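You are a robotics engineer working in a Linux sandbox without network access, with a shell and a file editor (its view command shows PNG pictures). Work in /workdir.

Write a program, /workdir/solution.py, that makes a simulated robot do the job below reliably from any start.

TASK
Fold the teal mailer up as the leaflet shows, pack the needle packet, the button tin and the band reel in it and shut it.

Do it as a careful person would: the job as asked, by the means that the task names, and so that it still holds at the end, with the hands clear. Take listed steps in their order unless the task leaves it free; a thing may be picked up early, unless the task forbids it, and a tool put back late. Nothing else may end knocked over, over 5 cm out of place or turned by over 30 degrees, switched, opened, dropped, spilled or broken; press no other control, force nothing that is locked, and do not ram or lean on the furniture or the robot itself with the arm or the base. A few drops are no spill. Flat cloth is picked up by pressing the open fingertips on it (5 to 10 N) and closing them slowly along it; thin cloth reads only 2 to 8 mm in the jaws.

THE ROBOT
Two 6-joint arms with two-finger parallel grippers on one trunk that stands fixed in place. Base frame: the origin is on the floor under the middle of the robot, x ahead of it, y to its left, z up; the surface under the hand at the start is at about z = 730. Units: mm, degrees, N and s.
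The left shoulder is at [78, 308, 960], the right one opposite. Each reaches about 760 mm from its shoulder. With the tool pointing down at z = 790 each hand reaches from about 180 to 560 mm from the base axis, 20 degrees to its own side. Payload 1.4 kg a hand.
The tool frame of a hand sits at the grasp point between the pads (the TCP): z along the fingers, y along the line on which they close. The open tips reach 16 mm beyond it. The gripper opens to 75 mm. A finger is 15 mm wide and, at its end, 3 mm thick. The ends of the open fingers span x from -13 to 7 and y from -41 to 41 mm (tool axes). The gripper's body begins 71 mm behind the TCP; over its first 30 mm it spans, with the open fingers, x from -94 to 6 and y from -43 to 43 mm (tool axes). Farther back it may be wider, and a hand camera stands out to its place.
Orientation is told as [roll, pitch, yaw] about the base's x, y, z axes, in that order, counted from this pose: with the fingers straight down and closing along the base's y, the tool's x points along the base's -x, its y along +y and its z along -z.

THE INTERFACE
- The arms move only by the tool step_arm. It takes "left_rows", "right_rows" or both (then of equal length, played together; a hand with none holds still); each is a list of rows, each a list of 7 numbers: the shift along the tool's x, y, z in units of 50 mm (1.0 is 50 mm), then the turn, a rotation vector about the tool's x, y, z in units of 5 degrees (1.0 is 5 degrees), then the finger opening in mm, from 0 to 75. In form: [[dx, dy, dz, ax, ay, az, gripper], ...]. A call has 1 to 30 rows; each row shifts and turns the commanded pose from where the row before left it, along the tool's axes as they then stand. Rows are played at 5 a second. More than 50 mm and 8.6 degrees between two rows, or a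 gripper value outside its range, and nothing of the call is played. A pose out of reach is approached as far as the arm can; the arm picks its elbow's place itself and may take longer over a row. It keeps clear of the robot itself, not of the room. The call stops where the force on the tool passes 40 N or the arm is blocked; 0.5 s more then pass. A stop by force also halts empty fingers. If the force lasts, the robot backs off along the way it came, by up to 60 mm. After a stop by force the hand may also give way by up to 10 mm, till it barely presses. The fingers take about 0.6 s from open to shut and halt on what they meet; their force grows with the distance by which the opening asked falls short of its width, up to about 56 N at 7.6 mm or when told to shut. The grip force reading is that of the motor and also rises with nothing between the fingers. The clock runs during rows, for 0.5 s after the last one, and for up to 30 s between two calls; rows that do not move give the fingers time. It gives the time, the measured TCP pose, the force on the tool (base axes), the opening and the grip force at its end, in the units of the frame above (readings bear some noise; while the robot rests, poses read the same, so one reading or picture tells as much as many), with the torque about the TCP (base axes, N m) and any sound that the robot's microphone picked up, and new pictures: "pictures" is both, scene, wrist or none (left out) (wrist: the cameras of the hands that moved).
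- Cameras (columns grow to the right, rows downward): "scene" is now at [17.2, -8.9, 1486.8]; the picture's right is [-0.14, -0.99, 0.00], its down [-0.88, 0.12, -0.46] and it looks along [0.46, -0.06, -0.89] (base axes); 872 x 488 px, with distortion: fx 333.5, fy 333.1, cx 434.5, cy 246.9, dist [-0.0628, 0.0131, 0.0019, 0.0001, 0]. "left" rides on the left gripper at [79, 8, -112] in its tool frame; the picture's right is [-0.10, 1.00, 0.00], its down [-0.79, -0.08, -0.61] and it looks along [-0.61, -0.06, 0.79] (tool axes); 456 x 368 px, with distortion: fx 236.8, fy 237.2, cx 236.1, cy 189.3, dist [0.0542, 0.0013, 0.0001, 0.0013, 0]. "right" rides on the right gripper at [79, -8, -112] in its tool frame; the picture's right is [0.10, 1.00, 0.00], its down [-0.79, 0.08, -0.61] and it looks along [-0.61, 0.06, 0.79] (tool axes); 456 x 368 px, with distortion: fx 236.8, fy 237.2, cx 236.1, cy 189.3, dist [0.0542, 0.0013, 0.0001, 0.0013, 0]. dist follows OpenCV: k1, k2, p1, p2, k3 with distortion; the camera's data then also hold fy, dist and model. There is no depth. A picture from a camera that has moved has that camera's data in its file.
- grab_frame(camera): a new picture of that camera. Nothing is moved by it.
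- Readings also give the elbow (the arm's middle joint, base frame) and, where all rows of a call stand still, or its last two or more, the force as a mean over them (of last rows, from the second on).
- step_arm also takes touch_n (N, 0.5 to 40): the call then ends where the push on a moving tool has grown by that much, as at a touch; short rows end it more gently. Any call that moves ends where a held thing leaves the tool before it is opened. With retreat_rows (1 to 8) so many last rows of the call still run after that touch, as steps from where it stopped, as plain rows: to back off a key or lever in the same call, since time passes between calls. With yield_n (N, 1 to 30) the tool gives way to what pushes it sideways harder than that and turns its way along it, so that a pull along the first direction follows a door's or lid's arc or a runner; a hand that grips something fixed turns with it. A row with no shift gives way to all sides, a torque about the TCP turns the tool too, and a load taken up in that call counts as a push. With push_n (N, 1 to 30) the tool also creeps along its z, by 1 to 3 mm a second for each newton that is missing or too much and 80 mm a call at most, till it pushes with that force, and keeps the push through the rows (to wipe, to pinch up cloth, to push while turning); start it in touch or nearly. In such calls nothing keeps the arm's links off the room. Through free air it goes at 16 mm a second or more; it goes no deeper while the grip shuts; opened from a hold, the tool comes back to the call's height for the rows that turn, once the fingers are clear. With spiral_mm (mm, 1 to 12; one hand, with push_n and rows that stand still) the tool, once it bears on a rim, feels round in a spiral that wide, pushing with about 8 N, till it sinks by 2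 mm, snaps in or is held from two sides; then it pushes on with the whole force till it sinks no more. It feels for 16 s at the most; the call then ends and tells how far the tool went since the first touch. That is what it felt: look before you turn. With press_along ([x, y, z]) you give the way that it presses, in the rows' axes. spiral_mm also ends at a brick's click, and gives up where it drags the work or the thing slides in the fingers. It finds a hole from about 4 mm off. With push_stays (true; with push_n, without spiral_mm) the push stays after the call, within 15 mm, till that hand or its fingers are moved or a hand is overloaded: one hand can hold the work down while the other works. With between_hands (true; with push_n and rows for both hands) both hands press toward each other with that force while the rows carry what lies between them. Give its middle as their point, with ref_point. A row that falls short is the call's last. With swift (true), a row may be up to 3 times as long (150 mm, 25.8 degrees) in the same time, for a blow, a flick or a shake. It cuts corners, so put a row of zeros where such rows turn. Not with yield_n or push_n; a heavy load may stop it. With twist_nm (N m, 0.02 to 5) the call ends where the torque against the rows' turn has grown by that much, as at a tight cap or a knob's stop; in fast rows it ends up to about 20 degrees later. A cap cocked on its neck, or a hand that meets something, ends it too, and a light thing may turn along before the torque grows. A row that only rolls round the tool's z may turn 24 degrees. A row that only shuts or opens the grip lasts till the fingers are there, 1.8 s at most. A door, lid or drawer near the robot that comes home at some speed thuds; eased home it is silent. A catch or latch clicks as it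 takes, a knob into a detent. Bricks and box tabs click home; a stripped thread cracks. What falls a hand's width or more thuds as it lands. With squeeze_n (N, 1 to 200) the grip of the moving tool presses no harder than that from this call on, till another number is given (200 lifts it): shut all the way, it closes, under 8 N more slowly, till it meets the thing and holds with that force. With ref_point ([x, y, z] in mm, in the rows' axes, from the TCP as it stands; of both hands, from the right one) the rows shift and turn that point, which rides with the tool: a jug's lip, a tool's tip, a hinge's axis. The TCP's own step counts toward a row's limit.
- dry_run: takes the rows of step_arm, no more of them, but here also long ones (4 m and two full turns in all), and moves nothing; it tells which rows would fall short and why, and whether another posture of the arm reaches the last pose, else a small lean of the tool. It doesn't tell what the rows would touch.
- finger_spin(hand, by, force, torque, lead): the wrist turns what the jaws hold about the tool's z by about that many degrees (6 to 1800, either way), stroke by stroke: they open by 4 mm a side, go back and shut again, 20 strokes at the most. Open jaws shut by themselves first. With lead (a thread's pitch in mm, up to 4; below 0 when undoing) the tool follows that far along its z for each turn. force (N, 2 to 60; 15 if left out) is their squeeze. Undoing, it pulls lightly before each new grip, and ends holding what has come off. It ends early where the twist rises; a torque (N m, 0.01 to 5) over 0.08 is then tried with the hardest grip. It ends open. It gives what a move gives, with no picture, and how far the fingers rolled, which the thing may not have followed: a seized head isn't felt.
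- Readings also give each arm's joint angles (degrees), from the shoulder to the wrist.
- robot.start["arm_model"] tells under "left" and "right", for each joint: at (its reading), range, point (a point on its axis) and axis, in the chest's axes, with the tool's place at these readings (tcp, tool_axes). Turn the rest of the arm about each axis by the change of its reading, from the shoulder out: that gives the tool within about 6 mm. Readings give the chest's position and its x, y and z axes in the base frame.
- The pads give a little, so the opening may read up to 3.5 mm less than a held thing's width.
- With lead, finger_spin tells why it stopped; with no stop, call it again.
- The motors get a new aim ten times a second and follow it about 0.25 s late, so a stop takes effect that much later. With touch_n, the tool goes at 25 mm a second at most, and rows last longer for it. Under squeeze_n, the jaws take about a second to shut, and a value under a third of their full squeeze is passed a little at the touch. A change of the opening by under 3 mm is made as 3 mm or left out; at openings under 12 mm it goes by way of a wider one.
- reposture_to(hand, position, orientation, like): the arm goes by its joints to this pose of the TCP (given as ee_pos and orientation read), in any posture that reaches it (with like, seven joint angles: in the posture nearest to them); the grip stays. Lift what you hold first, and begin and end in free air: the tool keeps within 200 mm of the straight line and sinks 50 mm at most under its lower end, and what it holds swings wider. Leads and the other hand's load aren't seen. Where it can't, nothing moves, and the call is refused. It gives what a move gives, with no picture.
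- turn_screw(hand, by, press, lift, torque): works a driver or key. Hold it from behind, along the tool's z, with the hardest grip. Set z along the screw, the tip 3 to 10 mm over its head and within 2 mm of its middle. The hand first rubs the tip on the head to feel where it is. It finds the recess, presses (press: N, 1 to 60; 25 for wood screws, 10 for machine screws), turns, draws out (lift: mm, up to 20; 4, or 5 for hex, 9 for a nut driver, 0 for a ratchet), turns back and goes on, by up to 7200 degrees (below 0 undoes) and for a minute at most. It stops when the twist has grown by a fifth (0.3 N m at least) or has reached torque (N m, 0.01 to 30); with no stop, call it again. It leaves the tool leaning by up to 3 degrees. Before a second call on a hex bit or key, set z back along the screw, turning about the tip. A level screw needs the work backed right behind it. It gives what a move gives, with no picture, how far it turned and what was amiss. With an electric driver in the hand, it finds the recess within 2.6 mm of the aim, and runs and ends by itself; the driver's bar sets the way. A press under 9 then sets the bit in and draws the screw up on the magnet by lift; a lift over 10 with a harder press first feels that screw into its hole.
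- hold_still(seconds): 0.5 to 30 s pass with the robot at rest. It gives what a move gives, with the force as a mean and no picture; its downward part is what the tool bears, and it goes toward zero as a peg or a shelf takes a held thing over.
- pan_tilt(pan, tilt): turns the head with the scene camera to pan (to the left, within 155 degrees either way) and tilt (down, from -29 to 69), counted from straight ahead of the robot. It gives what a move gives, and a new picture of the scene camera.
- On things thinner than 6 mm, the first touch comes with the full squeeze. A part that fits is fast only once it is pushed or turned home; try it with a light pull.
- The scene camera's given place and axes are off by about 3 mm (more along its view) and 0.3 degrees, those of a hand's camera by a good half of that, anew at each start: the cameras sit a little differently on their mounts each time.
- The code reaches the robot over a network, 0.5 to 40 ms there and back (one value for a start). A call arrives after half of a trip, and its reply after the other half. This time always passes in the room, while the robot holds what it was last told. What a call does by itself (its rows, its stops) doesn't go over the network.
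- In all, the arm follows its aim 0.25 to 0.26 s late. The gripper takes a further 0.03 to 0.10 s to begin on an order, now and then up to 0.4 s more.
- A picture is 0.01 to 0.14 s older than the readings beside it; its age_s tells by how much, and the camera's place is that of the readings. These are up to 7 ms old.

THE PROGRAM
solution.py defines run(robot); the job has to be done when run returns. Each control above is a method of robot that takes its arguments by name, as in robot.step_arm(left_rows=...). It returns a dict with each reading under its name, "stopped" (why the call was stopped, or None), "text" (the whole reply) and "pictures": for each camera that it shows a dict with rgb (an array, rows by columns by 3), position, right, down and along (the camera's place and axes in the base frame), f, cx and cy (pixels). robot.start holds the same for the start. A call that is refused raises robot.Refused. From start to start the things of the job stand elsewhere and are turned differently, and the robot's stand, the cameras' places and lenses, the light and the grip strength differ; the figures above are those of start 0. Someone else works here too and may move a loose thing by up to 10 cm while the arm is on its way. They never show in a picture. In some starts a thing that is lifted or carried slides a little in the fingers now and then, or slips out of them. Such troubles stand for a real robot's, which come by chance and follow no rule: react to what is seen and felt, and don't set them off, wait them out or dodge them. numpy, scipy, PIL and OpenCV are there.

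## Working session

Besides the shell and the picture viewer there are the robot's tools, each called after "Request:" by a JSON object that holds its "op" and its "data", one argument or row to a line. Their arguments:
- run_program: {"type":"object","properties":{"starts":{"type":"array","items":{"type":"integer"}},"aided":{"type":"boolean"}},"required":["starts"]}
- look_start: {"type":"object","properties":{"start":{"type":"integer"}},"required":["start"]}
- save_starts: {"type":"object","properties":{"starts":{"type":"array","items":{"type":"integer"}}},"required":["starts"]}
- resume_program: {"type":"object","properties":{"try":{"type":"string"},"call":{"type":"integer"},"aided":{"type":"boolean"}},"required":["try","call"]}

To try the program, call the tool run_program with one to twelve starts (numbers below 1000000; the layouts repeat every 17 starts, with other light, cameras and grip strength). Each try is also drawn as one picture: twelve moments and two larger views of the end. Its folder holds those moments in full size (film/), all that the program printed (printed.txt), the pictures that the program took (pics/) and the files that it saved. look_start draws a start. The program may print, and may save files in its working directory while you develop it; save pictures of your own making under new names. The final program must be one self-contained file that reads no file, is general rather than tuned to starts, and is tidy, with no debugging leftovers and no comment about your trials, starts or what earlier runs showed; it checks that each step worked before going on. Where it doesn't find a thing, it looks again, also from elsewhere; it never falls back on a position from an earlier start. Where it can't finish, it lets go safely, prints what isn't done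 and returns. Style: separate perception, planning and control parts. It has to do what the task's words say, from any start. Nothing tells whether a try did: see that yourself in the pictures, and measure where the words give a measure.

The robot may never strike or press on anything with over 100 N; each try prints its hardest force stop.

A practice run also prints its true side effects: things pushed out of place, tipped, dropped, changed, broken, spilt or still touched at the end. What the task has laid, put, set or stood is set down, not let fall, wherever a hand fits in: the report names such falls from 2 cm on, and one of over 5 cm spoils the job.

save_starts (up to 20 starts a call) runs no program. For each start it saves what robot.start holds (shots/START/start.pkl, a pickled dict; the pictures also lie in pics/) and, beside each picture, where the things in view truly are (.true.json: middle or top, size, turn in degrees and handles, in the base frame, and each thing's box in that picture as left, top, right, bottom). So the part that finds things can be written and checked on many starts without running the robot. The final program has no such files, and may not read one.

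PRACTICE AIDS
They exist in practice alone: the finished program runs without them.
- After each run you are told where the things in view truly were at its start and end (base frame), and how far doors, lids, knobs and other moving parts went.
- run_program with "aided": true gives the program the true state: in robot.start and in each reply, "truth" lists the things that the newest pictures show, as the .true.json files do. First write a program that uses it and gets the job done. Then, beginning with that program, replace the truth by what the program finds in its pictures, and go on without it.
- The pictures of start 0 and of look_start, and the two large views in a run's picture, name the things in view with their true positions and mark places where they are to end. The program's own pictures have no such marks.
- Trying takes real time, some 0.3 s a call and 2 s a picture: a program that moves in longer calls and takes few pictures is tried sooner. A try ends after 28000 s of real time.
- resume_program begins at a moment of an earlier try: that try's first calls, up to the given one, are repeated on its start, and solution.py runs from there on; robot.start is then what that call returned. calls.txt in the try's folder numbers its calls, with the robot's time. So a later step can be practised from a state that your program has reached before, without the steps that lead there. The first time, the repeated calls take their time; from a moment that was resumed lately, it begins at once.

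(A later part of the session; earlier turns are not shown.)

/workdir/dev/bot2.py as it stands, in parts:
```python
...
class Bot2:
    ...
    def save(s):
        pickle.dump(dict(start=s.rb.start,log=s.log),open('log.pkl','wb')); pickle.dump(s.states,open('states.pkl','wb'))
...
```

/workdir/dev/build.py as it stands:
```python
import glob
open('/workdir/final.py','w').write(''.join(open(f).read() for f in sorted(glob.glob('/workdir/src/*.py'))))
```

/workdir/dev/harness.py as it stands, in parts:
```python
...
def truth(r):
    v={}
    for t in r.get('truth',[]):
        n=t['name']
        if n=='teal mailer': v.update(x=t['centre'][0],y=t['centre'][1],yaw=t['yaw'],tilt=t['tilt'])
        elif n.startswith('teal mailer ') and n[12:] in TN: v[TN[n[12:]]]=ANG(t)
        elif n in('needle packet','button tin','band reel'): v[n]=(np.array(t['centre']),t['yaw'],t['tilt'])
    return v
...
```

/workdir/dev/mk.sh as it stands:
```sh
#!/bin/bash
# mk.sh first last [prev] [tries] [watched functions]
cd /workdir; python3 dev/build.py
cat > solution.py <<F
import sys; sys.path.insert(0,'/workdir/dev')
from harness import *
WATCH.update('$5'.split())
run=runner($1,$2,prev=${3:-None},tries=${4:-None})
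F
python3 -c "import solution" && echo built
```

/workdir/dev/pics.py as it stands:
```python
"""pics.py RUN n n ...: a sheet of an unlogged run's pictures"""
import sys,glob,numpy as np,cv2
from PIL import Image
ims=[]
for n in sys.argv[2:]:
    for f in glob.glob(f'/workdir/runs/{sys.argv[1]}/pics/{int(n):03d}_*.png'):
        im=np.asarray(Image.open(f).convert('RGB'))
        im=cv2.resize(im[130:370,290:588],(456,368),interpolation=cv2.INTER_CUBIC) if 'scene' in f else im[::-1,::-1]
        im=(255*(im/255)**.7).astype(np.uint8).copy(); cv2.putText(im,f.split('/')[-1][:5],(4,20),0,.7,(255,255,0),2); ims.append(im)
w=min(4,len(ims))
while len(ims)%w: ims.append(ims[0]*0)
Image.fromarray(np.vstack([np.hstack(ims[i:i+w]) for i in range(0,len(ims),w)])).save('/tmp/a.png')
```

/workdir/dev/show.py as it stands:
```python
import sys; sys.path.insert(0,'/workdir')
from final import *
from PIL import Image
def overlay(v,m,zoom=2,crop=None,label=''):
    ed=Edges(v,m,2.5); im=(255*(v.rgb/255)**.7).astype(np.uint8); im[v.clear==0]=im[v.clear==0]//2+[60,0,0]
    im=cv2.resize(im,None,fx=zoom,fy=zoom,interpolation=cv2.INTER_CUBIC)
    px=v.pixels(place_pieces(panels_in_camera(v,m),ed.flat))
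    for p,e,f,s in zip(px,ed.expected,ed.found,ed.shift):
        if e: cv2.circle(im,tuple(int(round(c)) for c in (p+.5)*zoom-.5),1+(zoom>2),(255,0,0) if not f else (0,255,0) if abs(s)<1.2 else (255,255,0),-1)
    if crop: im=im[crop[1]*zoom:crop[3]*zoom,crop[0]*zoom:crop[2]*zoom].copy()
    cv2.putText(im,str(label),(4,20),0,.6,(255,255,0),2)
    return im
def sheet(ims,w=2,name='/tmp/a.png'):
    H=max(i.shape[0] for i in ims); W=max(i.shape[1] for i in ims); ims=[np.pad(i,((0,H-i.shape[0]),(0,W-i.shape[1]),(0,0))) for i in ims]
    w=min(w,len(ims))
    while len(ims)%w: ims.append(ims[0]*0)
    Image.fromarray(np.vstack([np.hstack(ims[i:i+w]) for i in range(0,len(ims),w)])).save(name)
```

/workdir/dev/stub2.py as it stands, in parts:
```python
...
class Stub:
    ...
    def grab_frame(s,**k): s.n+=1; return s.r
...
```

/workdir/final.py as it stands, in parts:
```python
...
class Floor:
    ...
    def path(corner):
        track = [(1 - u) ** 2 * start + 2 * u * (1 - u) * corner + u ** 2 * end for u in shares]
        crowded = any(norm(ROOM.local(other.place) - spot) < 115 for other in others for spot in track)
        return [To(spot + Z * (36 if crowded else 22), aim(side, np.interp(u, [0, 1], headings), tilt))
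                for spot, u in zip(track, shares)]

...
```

View /tmp/a.png

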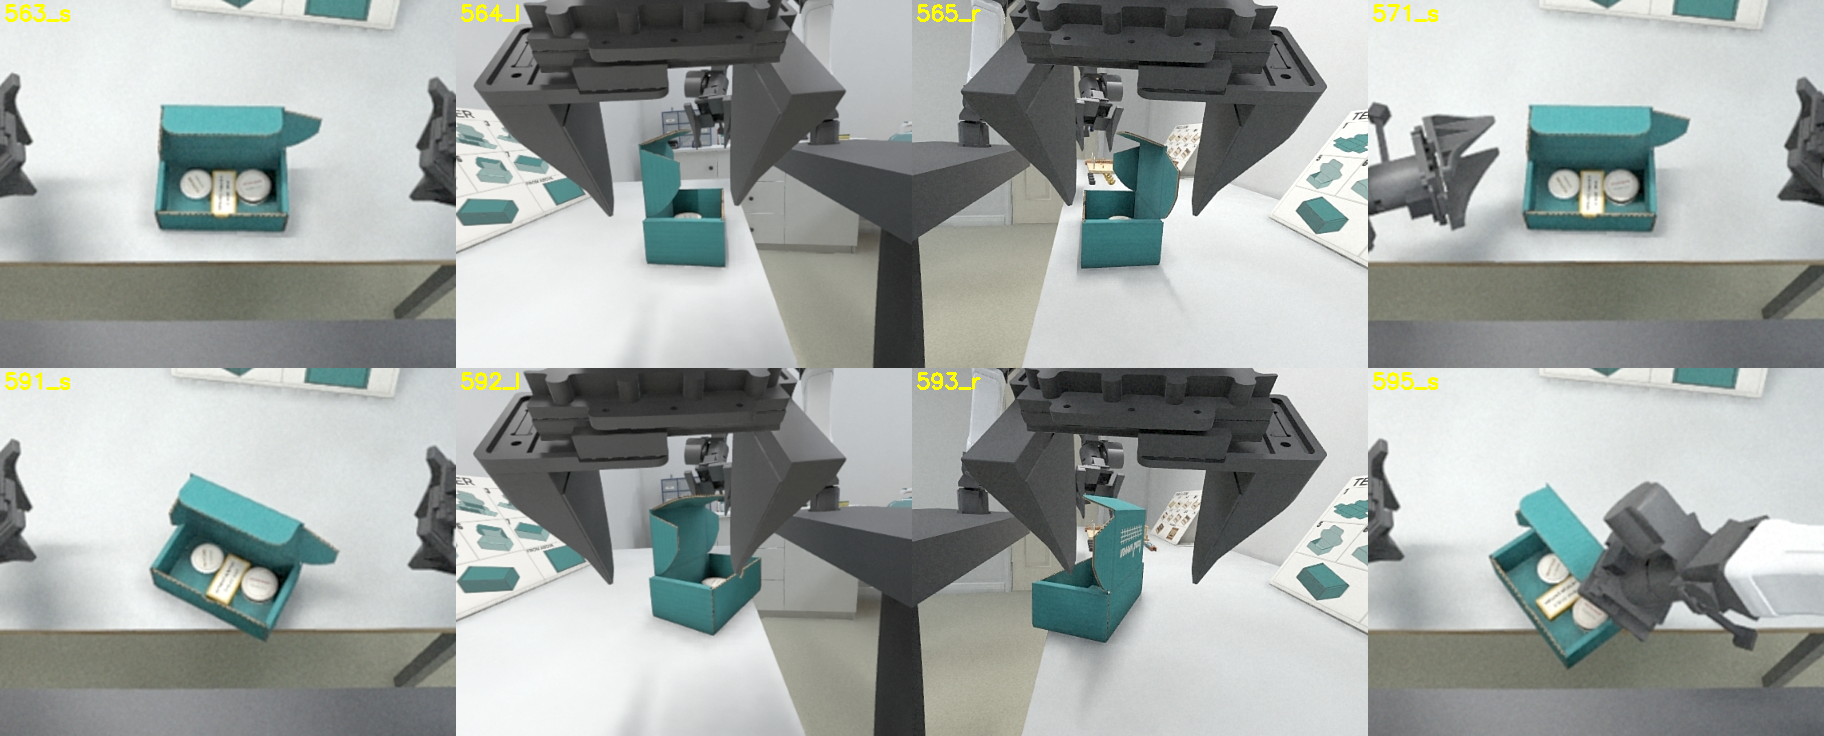

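```bash
cd /workdir; cp solution.py dev/solution_092.py; dev/mk.sh 0 14 None 2 "fold_wing hold_tuck"
```

```text
built
```

Request:
{"op": "run_program", "data": {
  "starts": [317,318],
  "aided": true
}}

```text
start 317: the program ran to its end; ended at 1141 s after 610 calls; force stops 0; side effects: none; picture: runs/093_start317/film.png
truly, at the start (base frame, mm): teal mailer middle [388.0, -179.0, 731.0], turned -81.0 degrees; needle packet middle [610.0, -362.0, 738.0], turned -73.0 degrees; teal mailer inside top [392.0, -178.0, 733.0], turned -81.0 degrees; button tin middle [549.0, 304.0, 738.0], turned 123.0 degrees; band reel middle [348.0, -476.0, 738.0], turned 163.0 degrees; teal mailer right front ear middle [322.0, -304.0, 731.0], turned to -0.0 degrees (shut 90.0, open 0.0); teal mailer left front ear middle [287.0, -79.0, 731.0], turned to -0.0 degrees (shut 90.0, open 0.0); teal mailer left inner wall middle [357.0, 13.0, 731.0], turned to 0.0 degrees (shut 90.0, open 0.0); teal mailer right wall top middle [413.0, -337.0, 731.0], turned to 0.0 degrees (shut 90.0, open 0.0); teal mailer left wall top middle [363.0, -21.0, 731.0], turned to 0.0 degrees (shut 90.0, open 0.0); teal mailer right outer wall middle [407.0, -302.0, 731.0], turned to -0.0 degrees (shut 90.0, open 0.0); teal mailer right inner wall middle [418.0, -370.0, 731.0], turned to 0.0 degrees (shut 90.0, open 0.0); teal mailer left outer wall middle [368.0, -55.0, 731.0], turned to -0.0 degrees (shut 90.0, open 0.0); teal mailer front wall middle [303.0, -192.0, 731.0], turned to 0.0 degrees (shut 90.0, open 0.0); teal mailer right back ear middle [488.0, -278.0, 731.0], turned to 0.0 degrees (shut 90.0, open 0.0); teal mailer left back ear middle [453.0, -53.0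, 731.0], turned to 0.0 degrees (shut 90.0, open 0.0)
truly, at the end (base frame, mm): frame riser middle [365.0, 466.0, 737.0], turned 90.0 degrees; wing nut middle [435.0, 466.0, 739.0], turned 16.0 degrees; frame riser middle [365.0, 524.0, 737.0], turned 90.0 degrees; wing nut middle [435.0, 524.0, 739.0], turned 4.0 degrees; frame riser middle [365.0, 582.0, 737.0], turned 90.0 degrees; wing nut middle [435.0, 582.0, 739.0], turned -8.0 degrees; teal mailer left wall top middle [384.0, 92.0, 795.0], turned to 80.8 degrees (shut 90.0, open 0.0); teal mailer right wall top middle [379.0, -89.0, 795.0], turned to 80.9 degrees (shut 90.0, open 0.0); heddle block middle [525.0, 630.0, 751.0], turned -96.0 degrees; teal mailer left outer wall middle [384.0, 95.0, 763.0], turned to 89.6 degrees (shut 90.0, open 0.0); teal mailer right outer wall middle [379.0, -92.0, 763.0], turned to 89.6 degrees (shut 90.0, open 0.0); teal mailer left inner wall middle [383.0, 88.0, 765.0], turned to 98.5 degrees (shut 90.0, open 0.0); teal mailer right inner wall middle [379.0, -85.0, 765.0], turned to 98.4 degrees (shut 90.0, open 0.0); wound shuttle middle [610.0, 555.0, 739.0], turned -93.0 degrees; teal mailer lid middle [381.0, 1.0, 792.0], turned to 91.3 degrees (shut 90.0, open 0.0)
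truly, parts that move: teal mailer right front ear turns from 90 (shut) to 0 (open) degrees: -0 at the start, -28.9 to 144.5 on the way, 89.5 at the end; teal mailer left front ear turns from 90 (shut) to 0 (open) degrees: -0 at the start, -28.9 to 145.6 on the way, 89.5 at the end; teal mailer left inner wall turns from 90 (shut) to 0 (open) degrees: 0 at the start, 0 to 110.8 on the way, 98.5 at the end; teal mailer right wall top turns from 90 (shut) to 0 (open) degrees: 0 at the start, -0.7 to 98.1 on the way, 80.9 at the end; teal mailer left wall top turns from 90 (shut) to 0 (open) degrees: 0 at the start, -0.8 to 98.1 on the way, 80.8 at the end; teal mailer right outer wall turns from 90 (shut) to 0 (open) degrees: -0 at the start, -0.1 to 90.4 on the way, 89.6 at the end; teal mailer right inner wall turns from 90 (shut) to 0 (open) degrees: 0 at the start, 0 to 110.7 on the way, 98.4 at the end; teal mailer left outer wall turns from 90 (shut) to 0 (open) degrees: -0 at the start, -2.2 to 90.4 on the way, 89.6 at the end

start 318: the program ran to its end; ended at 1208 s after 644 calls; force stops 0; side effects: none; picture: runs/093_start318/film.png
truly, at the start (base frame, mm): teal mailer middle [348.0, -52.0, 731.0], turned -116.0 degrees; needle packet middle [230.0, -369.0, 738.0], turned 148.0 degrees; teal mailer inside top [352.0, -54.0, 733.0], turned -116.0 degrees; button tin middle [272.0, 168.0, 738.0], turned 50.0 degrees; band reel middle [386.0, -450.0, 738.0], turned 95.0 degrees; teal mailer front wall middle [272.0, -15.0, 731.0], turned to 0.0 degrees (shut 90.0, open 0.0); teal mailer left front ear middle [323.0, 87.0, 731.0], turned to -0.0 degrees (shut 90.0, open 0.0); teal mailer left outer wall middle [404.0, 60.0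, 731.0], turned to -0.0 degrees (shut 90.0, open 0.0); teal mailer right front ear middle [223.0, -117.0, 731.0], turned to -0.0 degrees (shut 90.0, open 0.0); teal mailer left wall top middle [419.0, 91.0, 731.0], turned to 0.0 degrees (shut 90.0, open 0.0); teal mailer back wall middle [425.0, -90.0, 731.0], turned to -0.0 degrees (shut 90.0, open 0.0); teal mailer right outer wall middle [293.0, -164.0, 731.0], turned to -0.0 degrees (shut 90.0, open 0.0); teal mailer left inner wall middle [434.0, 122.0, 731.0], turned to 0.0 degrees (shut 90.0, open 0.0); teal mailer right inner wall middle [262.0, -226.0, 731.0], turned to 0.0 degrees (shut 90.0, open 0.0); teal mailer left back ear middle [474.0, 12.0, 731.0], turned to 0.0 degrees (shut 90.0, open 0.0); teal mailer right back ear middle [373.0, -192.0, 731.0], turned to 0.0 degrees (shut 90.0, open 0.0)
truly, at the end (base frame, mm): wing nut middle [335.0, 466.0, 739.0], turned 16.0 degrees; frame riser middle [265.0, 466.0, 737.0], turned 90.0 degrees; wing nut middle [335.0, 524.0, 739.0], turned 4.0 degrees; frame riser middle [265.0, 524.0, 737.0], turned 90.0 degrees; heddle block middle [425.0, 565.0, 751.0], turned -84.0 degrees; wing nut middle [335.0, 582.0, 739.0], turned -8.0 degrees; frame riser middle [265.0, 582.0, 737.0], turned 90.0 degrees; wound shuttle middle [510.0, 555.0, 739.0], turned -93.0 degrees; heddle block middle [425.0, 630.0, 751.0], turned -96.0 degrees; teal mailer right wall top middle [376.0, -91.0, 795.0], turned to 81.9 degrees (shut 90.0, open 0.0); teal mailer left wall top middle [383.0, 89.0, 795.0], turned to 80.4 degrees (shut 90.0, open 0.0); teal mailer right outer wall middle [376.0, -95.0, 763.0], turned to 89.6 degrees (shut 90.0, open 0.0); teal mailer right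 inner wall middle [377.0, -88.0, 764.0], turned to 97.4 degrees (shut 90.0, open 0.0); teal mailer left outer wall middle [383.0, 92.0, 763.0], turned to 89.6 degrees (shut 90.0, open 0.0); teal mailer left inner wall middle [383.0, 85.0, 765.0], turned to 98.8 degrees (shut 90.0, open 0.0); teal mailer lid middle [380.0, -1.0, 792.0], turned to 91.3 degrees (shut 90.0, open 0.0)
truly, parts that move: teal mailer front wall turns from 90 (shut) to 0 (open) degrees: 0 at the start, 0 to 150.8 on the way, 89.2 at the end; teal mailer left front ear turns from 90 (shut) to 0 (open) degrees: -0 at the start, -34.1 to 145.6 on the way, 89.5 at the end; teal mailer left outer wall turns from 90 (shut) to 0 (open) degrees: -0 at the start, -0.1 to 90.4 on the way, 89.6 at the end; teal mailer right front ear turns from 90 (shut) to 0 (open) degrees: -0 at the start, -34.1 to 147.3 on the way, 89.5 at the end; teal mailer left wall top turns from 90 (shut) to 0 (open) degrees: 0 at the start, -0.7 to 98.2 on the way, 80.4 at the end; teal mailer back wall turns from 90 (shut) to 0 (open) degrees: -0 at the start, -0 to 150.5 on the way, 91.2 at the end; teal mailer right outer wall turns from 90 (shut) to 0 (open) degrees: -0 at the start, -2.3 to 90.4 on the way, 89.6 at the end; teal mailer left inner wall turns from 90 (shut) to 0 (open) degrees: 0 at the start, 0 to 110 on the way, 98.8 at the end
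stopped in row 1 (left hand): the arm was blocked (hand on something outside); the commanded pose is now the measured one; trying again
```

```bash
cd /workdir; cp dev/solution_092.py solution.py; sed -n '/== 12/,/== 14/p' runs/093_start317/out.txt; a=$(grep '== 12' runs/093_start317/out.txt | sed 's/.*#\([0-9]*\).*/\1/'); b=$(grep '== 14' runs/093_start317/out.txt | sed 's/.*#\([0-9]*\).*/\1/'); python3 dev/rp.py 093_start317 $a $b | grep -v "look:"; grep -B4 -A8 STOP runs/093_start318/out.txt
```

```text
== 12 fold the left wing from #510 t=930
#514 inspect (383,0,-92) d(3,0,-1) L=-1/0 T=66/66 lw=2/1
#515 t=939 true (380,0,-91) tilt 0 B=89 F=89 L=0 T=66 lw=1 rw=0
#516 approach (384,0,-91) d(4,0,-0) L=0/0 T=65/66
#517 t=941 true (380,0,-91) tilt 0 B=89 F=89 L=0 T=66 lw=1 rw=0
#518 t=942 true (381,0,-91) tilt 0 B=90 F=89 L=0 T=65 lw=1 rw=0
#519 t=943 true (381,0,-92) tilt 0 B=90 F=89 L=0 T=66 lw=1 rw=0
#520 t=948 true (381,0,-91) tilt 0 B=90 F=89 L=0 T=66 lw=1 rw=0
#521 t=949 true (381,0,-91) tilt 0 B=90 F=89 L=0 T=66 lw=1 rw=0
#522 t=950 true (378,1,-90) tilt 0 B=90 F=89 L=0 T=66 lw=14 rw=0
#523 t=951 true (377,1,-90) tilt 0 B=90 F=89 L=-0 T=65 lw=33 rw=0
#524 t=952 true (377,1,-90) tilt 0 B=90 F=89 L=-0 T=66 lw=58 rw=0
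#525 t=953 true (377,1,-90) tilt 0 B=90 F=89 L=-0 T=66 lw=81 rw=0
#526 t=954 true (377,1,-90) tilt 0 B=90 F=89 L=-0 T=66 lw=103 rw=0
#527 t=955 true (378,1,-90) tilt 0 B=90 F=89 L=-0 T=66 lw=125 rw=0
#528 t=956 true (380,0,-91) tilt 1 B=90 F=89 L=-0 T=66 lw=140 rw=0
#529 t=957 true (381,-1,-92) tilt 1 B=90 F=89 L=0 T=66 lw=154 rw=0
#531 t=968 true (381,-1,-92) tilt 1 B=90 F=89 L=-0 T=66 lw=91 rw=0
#538 inspect (383,-0,-91) d(1,1,1) L=-1/-0 T=66/66 lw=96/91
== 13 fold the right wing from #538 t=978
#542 inspect (383,0,-92) d(1,1,0) L=-1/-0 T=67/66 rw=0/0
#543 t=987 true (382,-1,-92) tilt 0 B=90 F=89 L=-0 T=66 lw=91 rw=0
#544 approach (386,-0,-92) d(4,1,0) L=1/-0 T=65/66
#545 t=989 true (382,-1,-92) tilt 0 B=90 F=90 L=-0 T=66 lw=91 rw=0
#546 t=990 true (383,-1,-92) tilt 0 B=90 F=90 L=0 T=65 lw=91 rw=0
#547 t=991 true (383,-1,-92) tilt 0 B=90 F=90 L=0 T=65 lw=91 rw=0
#548 t=996 true (383,-1,-92) tilt 0 B=90 F=90 L=0 T=65 lw=91 rw=0
#549 t=997 true (383,-1,-92) tilt 0 B=90 F=90 L=0 T=65 lw=91 rw=0
#550 t=998 true (382,-1,-92) tilt 0 B=90 F=90 L=0 T=65 lw=91 rw=16
#551 t=999 true (381,-2,-92) tilt 0 B=90 F=90 L=0 T=65 lw=91 rw=26
#552 t=1000 true (381,-2,-92) tilt 0 B=90 F=90 L=0 T=65 lw=91 rw=48
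#553 t=1001 true (381,-2,-92) tilt 0 B=90 F=90 L=0 T=65 lw=91 rw=72
#554 t=1002 true (381,-2,-92) tilt 0 B=90 F=90 L=0 T=65 lw=91 rw=95
#555 t=1003 true (381,-2,-92) tilt 0 B=90 F=90 L=0 T=65 lw=91 rw=116
#556 t=1004 true (382,-1,-92) tilt 0 B=90 F=90 L=0 T=65 lw=91 rw=136
#557 t=1005 true (385,0,-91) tilt 1 B=90 F=90 L=1 T=66 lw=91 rw=154
#559 t=1016 true (385,0,-91) tilt 0 B=90 F=90 L=0 T=66 lw=91 rw=91
#566 inspect (386,0,-91) d(1,0,-0) L=-0/-0 T=67/66 rw=93/91
== 14 shut the lid from #566 t=1027
511 stand_by:1659 l [-249.9  -25.1  133.6] e[ 0.1 -0.  -1.4] F[-0.2 -0.2 -0.2] o75 | r [249.7 -24.8 135.7] e[-0.3  0.3  0.7] F[-0.6  0.6 -1.6] o75
515 approach:1421 r [116.5   5.7 188.1] e[ 1.6  0.5 -2.4] F[-2.3  1.9 -0.7] o50 scene
517 hold_tuck:1832 r [ 49.9  28.3 176.9] e[-0.1  0.8 -2.9] F[ 1.  -0.5  1.1] o50 scene
518 shut_on_card:1439 r [ 49.7  30.  179. ] e[-0.3  2.5 -0.8] F[ 1.  -0.9  0.1] o2 scene
519 hold_tuck:1834 r [ 50.   30.5 180.9] e[0.  3.  1.1] F[ 0.4 -0.5 -5.2] o2 scene
520 fold_wing:1870 l [-172.    70.6  123.4] e[ 0.5  1.1 -0.4] F[-0.2  0.2  0.4] o0 scene
521 fold_wing:1871 l [-117.3   69.9  111.5] e[ 0.2  0.4 -2.3] F[0.4 1.  0.1] o0 scene
522 fold_wing:1875 l [-119.1   45.5  112.3] e[ 1.4  0.7 -1. ] F[-0.2 -1.9  0.6] o0 scene
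523 fold_wing:1875 l [-116.    35.   112.7] e[-0.9  3.7 -0.4] F[ 1.4 -1.8 -0.4] o0 scene
524 fold_wing:1875 l [-105.7   22.2  112.9] e[ 2.  -0.6 -0.1] F[ 0.8 -1.4  0.3] o0 scene
525 fold_wing:1875 l [-93.6  16.9 111. ] e[-0.9  2.1 -1.9] F[ 1.9 -0.   0. ] o0 scene
526 fold_wing:1875 l [-79.4  12.  111.3] e[-0.2 -1.4 -1.6] F[ 2.6  1.3 -0. ] o0 scene
527 fold_wing:1875 l [-63.2  16.2 114. ] e[ 1.8 -0.9  1.1] F[ 1.5  1.3 -0. ] o0 scene
528 fold_wing:1875 l [-53.6  26.8 111. ] e[-1.4 -0.1 -2.1] F[1.7 1.9 0.1] o0 scene
529 fold_wing:1875 l [-49.3  35.  113.5] e[-0.5  3.4  0.4] F[0.5 1.4 0.3] o0 scene
530 fold_wing:1881 
531 fold_wing:1882 l [-160.    19.6  122.4] e[ 0.1  2.  -0.5] F[-0.7 -0.5  0.5] o0 scene
532 let_go_of_card:1447 r [ 50.2  30.9 179.2] e[ 0.2  3.4 -0.6] F[ 0.8 -0.9  0.1] o2
533 let_go_of_card:1448 r [121.4   3.2 195. ] e[1.8 1.3 3.6] F[-2.8  2.4 -0.2] o42
534 stand_by:1659 
535 stand_by:1659 l [-249.1  -23.3  136.3] e[0.9 1.8 1.3] F[-0.   0.1 -0.2] o75 | r [249.8 -24.9 135.5] e[-0.2  0.2  0.5] F[-0.2  0.2 -1. ] o75
539 stand_by:1659 l [-249.6  -22.7  136.5] e[0.4 2.3 1.5] F[ 0.2  0.1 -0.6] o75 | r [249.9 -23.9 135.7] e[-0.1  1.1  0.7] F[-0.2  0.1 -0.8] o75
543 approach:1421 l [-114.8    5.5  184.3] e[ 0.1 -0.2 -6. ] F[-1.5 -1.3  1.3] o50 scene
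545 hold_tuck:1832 l [-48.8  25.8 177.5] e[ 1.2 -0.8 -2.3] F[-1.3 -0.7  0.8] o50 scene
546 shut_on_card:1439 l [-47.8  28.6 179.9] e[2.2 2.  0.1] F[-2.3 -1.8  0.2] o2 scene
547 hold_tuck:1834 l [-48.1  28.9 181.4] e[1.9 2.3 1.6] F[-2.  -1.7 -4.9] o2 scene
548 fold_wing:1870 r [172.4  70.9 122.5] e[ 0.4  0.9 -1.4] F[-0.6  0.8 -0.4] o0 scene
549 fold_wing:1871 r [117.8  70.9 110.2] e[ 0.8  0.9 -3.7] F[ 0.  -0.2  0.4] o0 scene
550 fold_wing:1875 r [121.   46.9 111.9] e[ 0.2  1.6 -1.4] F[-1.6 -0.9 -0.4] o0 scene
551 fold_wing:1875 r [119.2  39.6 112. ] e[ 3.   6.9 -1. ] F[-2.4 -1.5 -0.7] o0 scene
552 fold_wing:1875 r [111.5  25.3 112.2] e[-0.3 -1.2 -0.6] F[-2.5 -0.5 -0.1] o0 scene
553 fold_wing:1875 r [ 98.5  15.  112.1] e[-0.7 -1.8 -0.5] F[-1.9 -0.5 -0.1] o0 scene
554 fold_wing:1875 r [ 83.3  11.8 112.3] e[ 0.1 -1.  -0.2] F[-2.4  0.4 -0.5] o0 scene
555 fold_wing:1875 r [ 68.6  14.  110.5] e[ 0.2 -1.3 -2.1] F[-2.4  1.3 -0.2] o0 scene
556 fold_wing:1875 r [ 57.6  25.2 111.7] e[ 1.5  2.6 -1. ] F[-2.5  1.8 -0.5] o0 scene
557 fold_wing:1875 r [ 50.3  35.2 112.1] e[ 1.5  4.1 -0.8] F[-0.9  1.8  0.6] o0 scene
558 fold_wing:1881 
559 fold_wing:1882 r [158.1  16.7 121.2] e[-1.9 -0.6 -1.4] F[ 2.1 -0.9  1.1] o0 scene
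560 let_go_of_card:1447 l [-49.3  30.6 179.6] e[ 0.7  4.  -0.1] F[-2.1 -2.2  0.1] o2
561 let_go_of_card:1448 l [-118.6    0.5  191.3] e[ 1.  -0.5 -0.2] F[ 0.  -0.  -1.2] o42
562 stand_by:1659 
563 stand_by:1659 l [-249.1  -27.2  132.2] e[ 0.9 -2.2 -2.8] F[-0.6 -0.2  1. ] o75 | r [248.7 -24.7 136.1] e[-1.3  0.4  1.1] F[ 0.1  0.2 -0.3] o75
#172 raise_front_wall (439,-4,-92) d(1,-1,-1) F=43/42 B=84/84
#175 approach (439,-4,-92) d(1,-1,-1) B=84/84
#194 raise_front_wall (450,-3,-94) d(2,-2,0) F=82/82 B=85/84 lfe=-4/-4 rfe=-4/-4
#200 approach (450,-3,-94) d(2,-2,0) B=85/84
#215 STOP stopped in row 1 (left hand): the arm was blocked (hand on something outside); the commanded pose is now the measured one front_wall:2242 raise_front_wall:1648 press_wall_over:1527
#215 NOTE stopped in row 1 (left hand) the arm was blocked (hand on something outside); the commanded pose is now the measured one
#215 >>> stopped in row 1 (left hand): the arm was blocked (hand on something outside); the commanded pose is now the measured one; trying again
#223 front_wall (461,-9,-93) d(2,-1,-0) F=88/88 B=84/84 lfe=-14/-15 rfe=-14/-15
== 4 fold the left front ear in from #223 t=453
#227 inspect (460,-10,-93) d(1,-2,-0) F=89/88 B=84/84 lfe=-16/-15
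#229 approach (461,-9,-93) d(2,-1,-0) 
#234 hold_front_wall (409,0,-90) d(2,-1,-0) B=84/83
#254 inspect (409,-0,-90) d(2,-1,-0) F=89/89 B=84/83 lfe=89/86
--
#354 inspect (383,-4,-91) d(1,-1,-1) F=91/89 B=85/85 lo=3/0 lt=-3/-0 li=-2/0
#356 approach (384,-4,-90) d(2,-1,-0) B=85/85
#360 hold_lid (380,-4,-91) d(2,-2,0) B=89/89
#366 get_under_flap (385,-2,-91) d(4,-1,-1) B=90/89 lo=23/18 lt=-3/10
#375 STOP stopped in row 10 (left hand): the held thing left the tool; the commanded pose is now the measured one <lambda>:2284 roll_flap:1798 latch_flap:1810
#375 NOTE stopped in row 10 (left hand) the held thing left the tool; the commanded pose is now the measured one
#376 STOP stopped in row 6 (left hand): the held thing left the tool; the commanded pose is now the measured one roll_flap:1798 latch_flap:1810 after_stop:1056
#376 NOTE stopped in row 6 (left hand) the held thing left the tool; the commanded pose is now the measured one
#383 STOP stopped in row 5 (left hand): the held thing left the tool; the commanded pose is now the measured one <lambda>:2284 roll_flap:1798 latch_flap:1810
#383 NOTE stopped in row 5 (left hand) the held thing left the tool; the commanded pose is now the measured one
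#385 NOTE heard click, click
#395 inspect (376,-4,-90) d(2,-3,-0) F=88/88 B=90/89 lo=88/90 lt=82/80 li=98/99
== 9 roll the right side wall over from #395 t=746
#399 inspect (376,-3,-90) d(2,-2,-0) F=89/88 B=89/89 ro=3/1 rt=-2/1 ri=0/1
#401 approach (376,-2,-91) d(2,-1,-1) 
#406 hold_front_wall (391,-1,-90) d(3,-0,-0) B=90/89
#411 approach (392,-1,-91) d(3,-1,-1) B=90/89
#415 hold_lid (388,-1,-91) d(3,-1,-1) B=89/89
#421 get_under_flap (391,-1,-90) d(3,-2,-0) B=90/89 ro=18/17
#430 STOP stopped in row 11 (right hand): the held thing left the tool; the commanded pose is now the measured one <lambda>:2284 roll_flap:1798 latch_flap:1810
#430 NOTE stopped in row 11 (right hand) the held thing left the tool; the commanded pose is now the measured one
#438 NOTE heard click, click
#448 inspect (390,-4,-91) d(2,-2,0) F=91/90 B=89/89 ro=90/90 rt=69/82 ri=79/98
== 10 pack the needle packet, the button tin and the band reel from #448 t=836
#450 take_stock (390,-3,-91) d(2,-1,0) things packet[ 368. -156.    8.] tin[-320.  -83.    8.] reel[447.   1.   8.] 
#463 take_stock (390,-4,-91) d(2,-2,0) things packet[351. -57.   8.] tin[-321.  -82.    8.] reel[446.   1.   8.] 
#473 pack (390,-3,-91) d(2,-1,0) 
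#480 take_stock (390,-3,-91) d(2,-1,0) things packet[ 1.  2. 11.] tin[-320.  -83.    8.] reel[447.   1.   8.] 
```

```bash
cd /workdir; cat > solution.py <<'E'
import sys; sys.path.insert(0,'/workdir/dev')
import harness
def run(robot):
    s=robot.start; print({k:s[k] for k in s if k.split('_')[-1] in('pos','opening','force')},s.get('heard'))
    for c in('left','right','scene'): r=robot.grab_frame(camera=c)
    print({k:v for k,v in harness.truth(r).items() if k in('x','y','yaw','tilt','lid','tuck','right wing','left wing')})
E
```

```text
(no output)
```

Request:
{"op": "resume_program", "data": {
  "try": "092_start317",
  "call": 544,
  "aided": true
}}

```text
start 317: the program ran to its end; ended at 1006 s after 3 calls; force stops 0; side effects: parcel flap is still touched; picture: runs/094_start317/film.png
truly, at the start (base frame, mm): teal mailer middle [388.0, -179.0, 731.0], turned -81.0 degrees; needle packet middle [610.0, -362.0, 738.0], turned -73.0 degrees; teal mailer inside top [392.0, -178.0, 733.0], turned -81.0 degrees; button tin middle [549.0, 304.0, 738.0], turned 123.0 degrees; band reel middle [348.0, -476.0, 738.0], turned 163.0 degrees; teal mailer right front ear middle [322.0, -304.0, 731.0], turned to -0.0 degrees (shut 90.0, open 0.0); teal mailer left front ear middle [287.0, -79.0, 731.0], turned to -0.0 degrees (shut 90.0, open 0.0); teal mailer left inner wall middle [357.0, 13.0, 731.0], turned to 0.0 degrees (shut 90.0, open 0.0); teal mailer right wall top middle [413.0, -337.0, 731.0], turned to 0.0 degrees (shut 90.0, open 0.0); teal mailer left wall top middle [363.0, -21.0, 731.0], turned to 0.0 degrees (shut 90.0, open 0.0); teal mailer right outer wall middle [407.0, -302.0, 731.0], turned to -0.0 degrees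 (shut 90.0, open 0.0); teal mailer right inner wall middle [418.0, -370.0, 731.0], turned to 0.0 degrees (shut 90.0, open 0.0); teal mailer left outer wall middle [368.0, -55.0, 731.0], turned to -0.0 degrees (shut 90.0, open 0.0); teal mailer front wall middle [303.0, -192.0, 731.0], turned to 0.0 degrees (shut 90.0, open 0.0); teal mailer right back ear middle [488.0, -278.0, 731.0], turned to 0.0 degrees (shut 90.0, open 0.0); teal mailer left back ear middle [453.0, -53.0, 731.0], turned to 0.0 degrees (shut 90.0, open 0.0)
truly, at the end (base frame, mm): teal mailer middle [389.0, -23.0, 731.0], turned -95.0 degrees; needle packet middle [390.0, -25.0, 741.0], turned -5.0 degrees; teal mailer inside top [393.0, -23.0, 733.0], turned -95.0 degrees; button tin middle [409.0, 16.0, 741.0], turned 27.0 degrees; band reel middle [400.0, -70.0, 741.0], turned -82.0 degrees; teal mailer right lid wing middle [432.0, -132.0, 847.0], turned to 0.2 degrees (shut 90.0, open 0.0); teal mailer left lid wing middle [426.0, 57.0, 847.0], turned to 87.6 degrees (shut 90.0, open 0.0); teal mailer tuck flap middle [413.0, -25.0, 906.0], turned to 74.6 degrees (shut 90.0, open 0.0); teal mailer right wall top middle [381.0, -113.0, 795.0], turned to 80.9 degrees (shut 90.0, open 0.0); teal mailer lid middle [442.0, -27.0, 847.0], turned to 1.4 degrees (shut 90.0, open 0.0); teal mailer right inner wall middle [382.0, -109.0, 765.0], turned to 98.3 degrees (shut 90.0, open 0.0); teal mailer right outer wall middle [381.0, -116.0, 763.0], turned to 89.6 degrees (shut 90.0, open 0.0); teal mailer left wall top middle [397.0, 67.0, 795.0], turned to 80.9 degrees (shut 90.0, open 0.0); teal mailer right front ear middle [351.0, -110.0, 762.0], turned to 89.5 degrees (shut 90.0, open 0.0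); teal mailer back wall middle [443.0, -28.0, 763.0], turned to 90.1 degrees (shut 90.0, open 0.0); teal mailer left inner wall middle [397.0, 63.0, 765.0], turned to 98.4 degrees (shut 90.0, open 0.0)
truly, parts that move: teal mailer right front ear turns from 90 (shut) to 0 (open) degrees: -0 at the start, -28.8 to 144.6 on the way, 89.5 at the end; teal mailer left front ear turns from 90 (shut) to 0 (open) degrees: -0 at the start, -28.8 to 147.7 on the way, 89.5 at the end; teal mailer left inner wall turns from 90 (shut) to 0 (open) degrees: 0 at the start, 0 to 110.9 on the way, 98.4 at the end; teal mailer right wall top turns from 90 (shut) to 0 (open) degrees: 0 at the start, -0.7 to 98 on the way, 80.9 at the end; teal mailer left wall top turns from 90 (shut) to 0 (open) degrees: 0 at the start, -0.8 to 98.6 on the way, 80.9 at the end; teal mailer right outer wall turns from 90 (shut) to 0 (open) degrees: -0 at the start, -0.2 to 90.4 on the way, 89.6 at the end; teal mailer right inner wall turns from 90 (shut) to 0 (open) degrees: 0 at the start, 0 to 101.4 on the way, 98.3 at the end; teal mailer left outer wall turns from 90 (shut) to 0 (open) degrees: -0 at the start, -2.3 to 90.4 on the way, 89.6 at the end
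{'left_ee_pos': [404.0, 62.6, 912.8], 'left_wrist_force': [0.4, 0.7, 4.0], 'left_opening': 1.8, 'left_grasp_force': 57.1, 'right_ee_pos': [449.7, -134.2, 854.5], 'right_wrist_force': [-2.5, 0.6, -0.3], 'right_opening': 0.0, 'right_grasp_force': 41.6} None
{'x': 389.0, 'y': -23.0, 'yaw': -95.0, 'tilt': 0, 'right wing': 0.2, 'left wing': 87.6, 'tuck': 74.6, 'lid': 1.4}
```

Request:
{"op": "resume_program", "data": {
  "try": "092_start317",
  "call": 547,
  "aided": true
}}

```text
start 317: the program ran to its end; ended at 1010 s after 3 calls; force stops 0; side effects: parcel flap is still touched; parcel right dust is still touched; picture: runs/095_start317/film.png
truly, at the start (base frame, mm): teal mailer middle [388.0, -179.0, 731.0], turned -81.0 degrees; needle packet middle [610.0, -362.0, 738.0], turned -73.0 degrees; teal mailer inside top [392.0, -178.0, 733.0], turned -81.0 degrees; button tin middle [549.0, 304.0, 738.0], turned 123.0 degrees; band reel middle [348.0, -476.0, 738.0], turned 163.0 degrees; teal mailer right front ear middle [322.0, -304.0, 731.0], turned to -0.0 degrees (shut 90.0, open 0.0); teal mailer left front ear middle [287.0, -79.0, 731.0], turned to -0.0 degrees (shut 90.0, open 0.0); teal mailer left inner wall middle [357.0, 13.0, 731.0], turned to 0.0 degrees (shut 90.0, open 0.0); teal mailer right wall top middle [413.0, -337.0, 731.0], turned to 0.0 degrees (shut 90.0, open 0.0); teal mailer left wall top middle [363.0, -21.0, 731.0], turned to 0.0 degrees (shut 90.0, open 0.0); teal mailer right outer wall middle [407.0, -302.0, 731.0], turned to -0.0 degrees (shut 90.0, open 0.0); teal mailer right inner wall middle [418.0, -370.0, 731.0], turned to 0.0 degrees (shut 90.0, open 0.0); teal mailer left outer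 wall middle [368.0, -55.0, 731.0], turned to -0.0 degrees (shut 90.0, open 0.0); teal mailer front wall middle [303.0, -192.0, 731.0], turned to 0.0 degrees (shut 90.0, open 0.0); teal mailer right back ear middle [488.0, -278.0, 731.0], turned to 0.0 degrees (shut 90.0, open 0.0); teal mailer left back ear middle [453.0, -53.0, 731.0], turned to 0.0 degrees (shut 90.0, open 0.0)
truly, at the end (base frame, mm): teal mailer middle [374.0, -23.0, 731.0], turned -101.0 degrees; needle packet middle [376.0, -25.0, 741.0], turned -11.0 degrees; teal mailer inside top [378.0, -24.0, 733.0], turned -101.0 degrees; button tin middle [399.0, 15.0, 741.0], turned 21.0 degrees; band reel middle [380.0, -71.0, 741.0], turned -88.0 degrees; teal mailer right lid wing middle [403.0, -135.0, 847.0], turned to 8.9 degrees (shut 90.0, open 0.0); teal mailer left lid wing middle [420.0, 53.0, 847.0], turned to 87.6 degrees (shut 90.0, open 0.0); teal mailer right wall top middle [357.0, -111.0, 795.0], turned to 81.0 degrees (shut 90.0, open 0.0); teal mailer tuck flap middle [400.0, -28.0, 906.0], turned to 75.9 degrees (shut 90.0, open 0.0); teal mailer lid middle [427.0, -33.0, 847.0], turned to -0.7 degrees (shut 90.0, open 0.0); teal mailer right inner wall middle [357.0, -108.0, 765.0], turned to 98.3 degrees (shut 90.0, open 0.0); teal mailer right outer wall middle [356.0, -115.0, 763.0], turned to 89.6 degrees (shut 90.0, open 0.0); teal mailer left wall top middle [392.0, 66.0, 795.0], turned to 80.9 degrees (shut 90.0, open 0.0); teal mailer right front ear middle [327.0, -105.0, 762.0], turned to 89.5 degrees (shut 90.0, open 0.0); teal mailer back wall middle [427.0, -33.0, 763.0], turned to 90.7 degrees (shut 90.0, open 0.0); teal mailer left inner wall middle [391.0, 62.0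, 765.0], turned to 98.4 degrees (shut 90.0, open 0.0)
truly, parts that move: teal mailer right front ear turns from 90 (shut) to 0 (open) degrees: -0 at the start, -0 to 89.5 on the way, 89.5 at the end; teal mailer left front ear turns from 90 (shut) to 0 (open) degrees: -0 at the start, -0 to -0 on the way, -0 at the end; teal mailer left inner wall turns from 90 (shut) to 0 (open) degrees: 0 at the start, 0 to 98.4 on the way, 98.4 at the end; teal mailer right wall top turns from 90 (shut) to 0 (open) degrees: 0 at the start, 0 to 81 on the way, 81 at the end; teal mailer left wall top turns from 90 (shut) to 0 (open) degrees: 0 at the start, 0 to 80.9 on the way, 80.9 at the end; teal mailer right outer wall turns from 90 (shut) to 0 (open) degrees: -0 at the start, -0 to 89.6 on the way, 89.6 at the end; teal mailer right inner wall turns from 90 (shut) to 0 (open) degrees: 0 at the start, 0 to 98.3 on the way, 98.3 at the end; teal mailer left outer wall turns from 90 (shut) to 0 (open) degrees: -0 at the start, -0 to -0 on the way, -0 at the end
{'left_ee_pos': [400.0, 60.0, 912.7], 'left_wrist_force': [-0.2, 2.7, 3.8], 'left_opening': 1.9, 'left_grasp_force': 57.1, 'right_ee_pos': [409.6, -134.3, 855.7], 'right_wrist_force': [5.0, -3.2, -1.5], 'right_opening': 0.0, 'right_grasp_force': 41.6} None
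{'x': 374.0, 'y': -23.0, 'yaw': -101.0, 'tilt': 0, 'right wing': 8.9, 'left wing': 87.6, 'tuck': 75.9, 'lid': -0.7}
```

```bash
cd /workdir; ls runs/094_start317/pics; python3 dev/pics.py 094_start317 1 2 3; python3 - <<'E'
import glob
from PIL import Image
import numpy as np,cv2
fs=sorted(glob.glob('/workdir/runs/094_start317/pics/*.png'))[-3:]; print(fs)
ims=[]
for f in fs:
    im=np.asarray(Image.open(f).convert('RGB'))
    im=cv2.resize(im[150:340,320:556],(684,552),interpolation=cv2.INTER_CUBIC) if 'scene' in f else cv2.resize(im[::-1,::-1],(684,552))
    ims.append((255*(im/255)**.7).astype(np.uint8))
Image.fromarray(np.hstack(ims)).save('/tmp/a.png')
E
```

```text
599_left.json
599_left.png
600_right.json
600_right.png
601_scene.json
601_scene.png
['/workdir/runs/094_start317/pics/599_left.png', '/workdir/runs/094_start317/pics/600_right.png', '/workdir/runs/094_start317/pics/601_scene.png']Traceback (most recent call last):
  File "/workdir/dev/pics.py", line 11, in <module>
    while len(ims)%w: ims.append(ims[0]*0)
          ~~~~~~~~^~
ZeroDivisionError: integer modulo by zero
```

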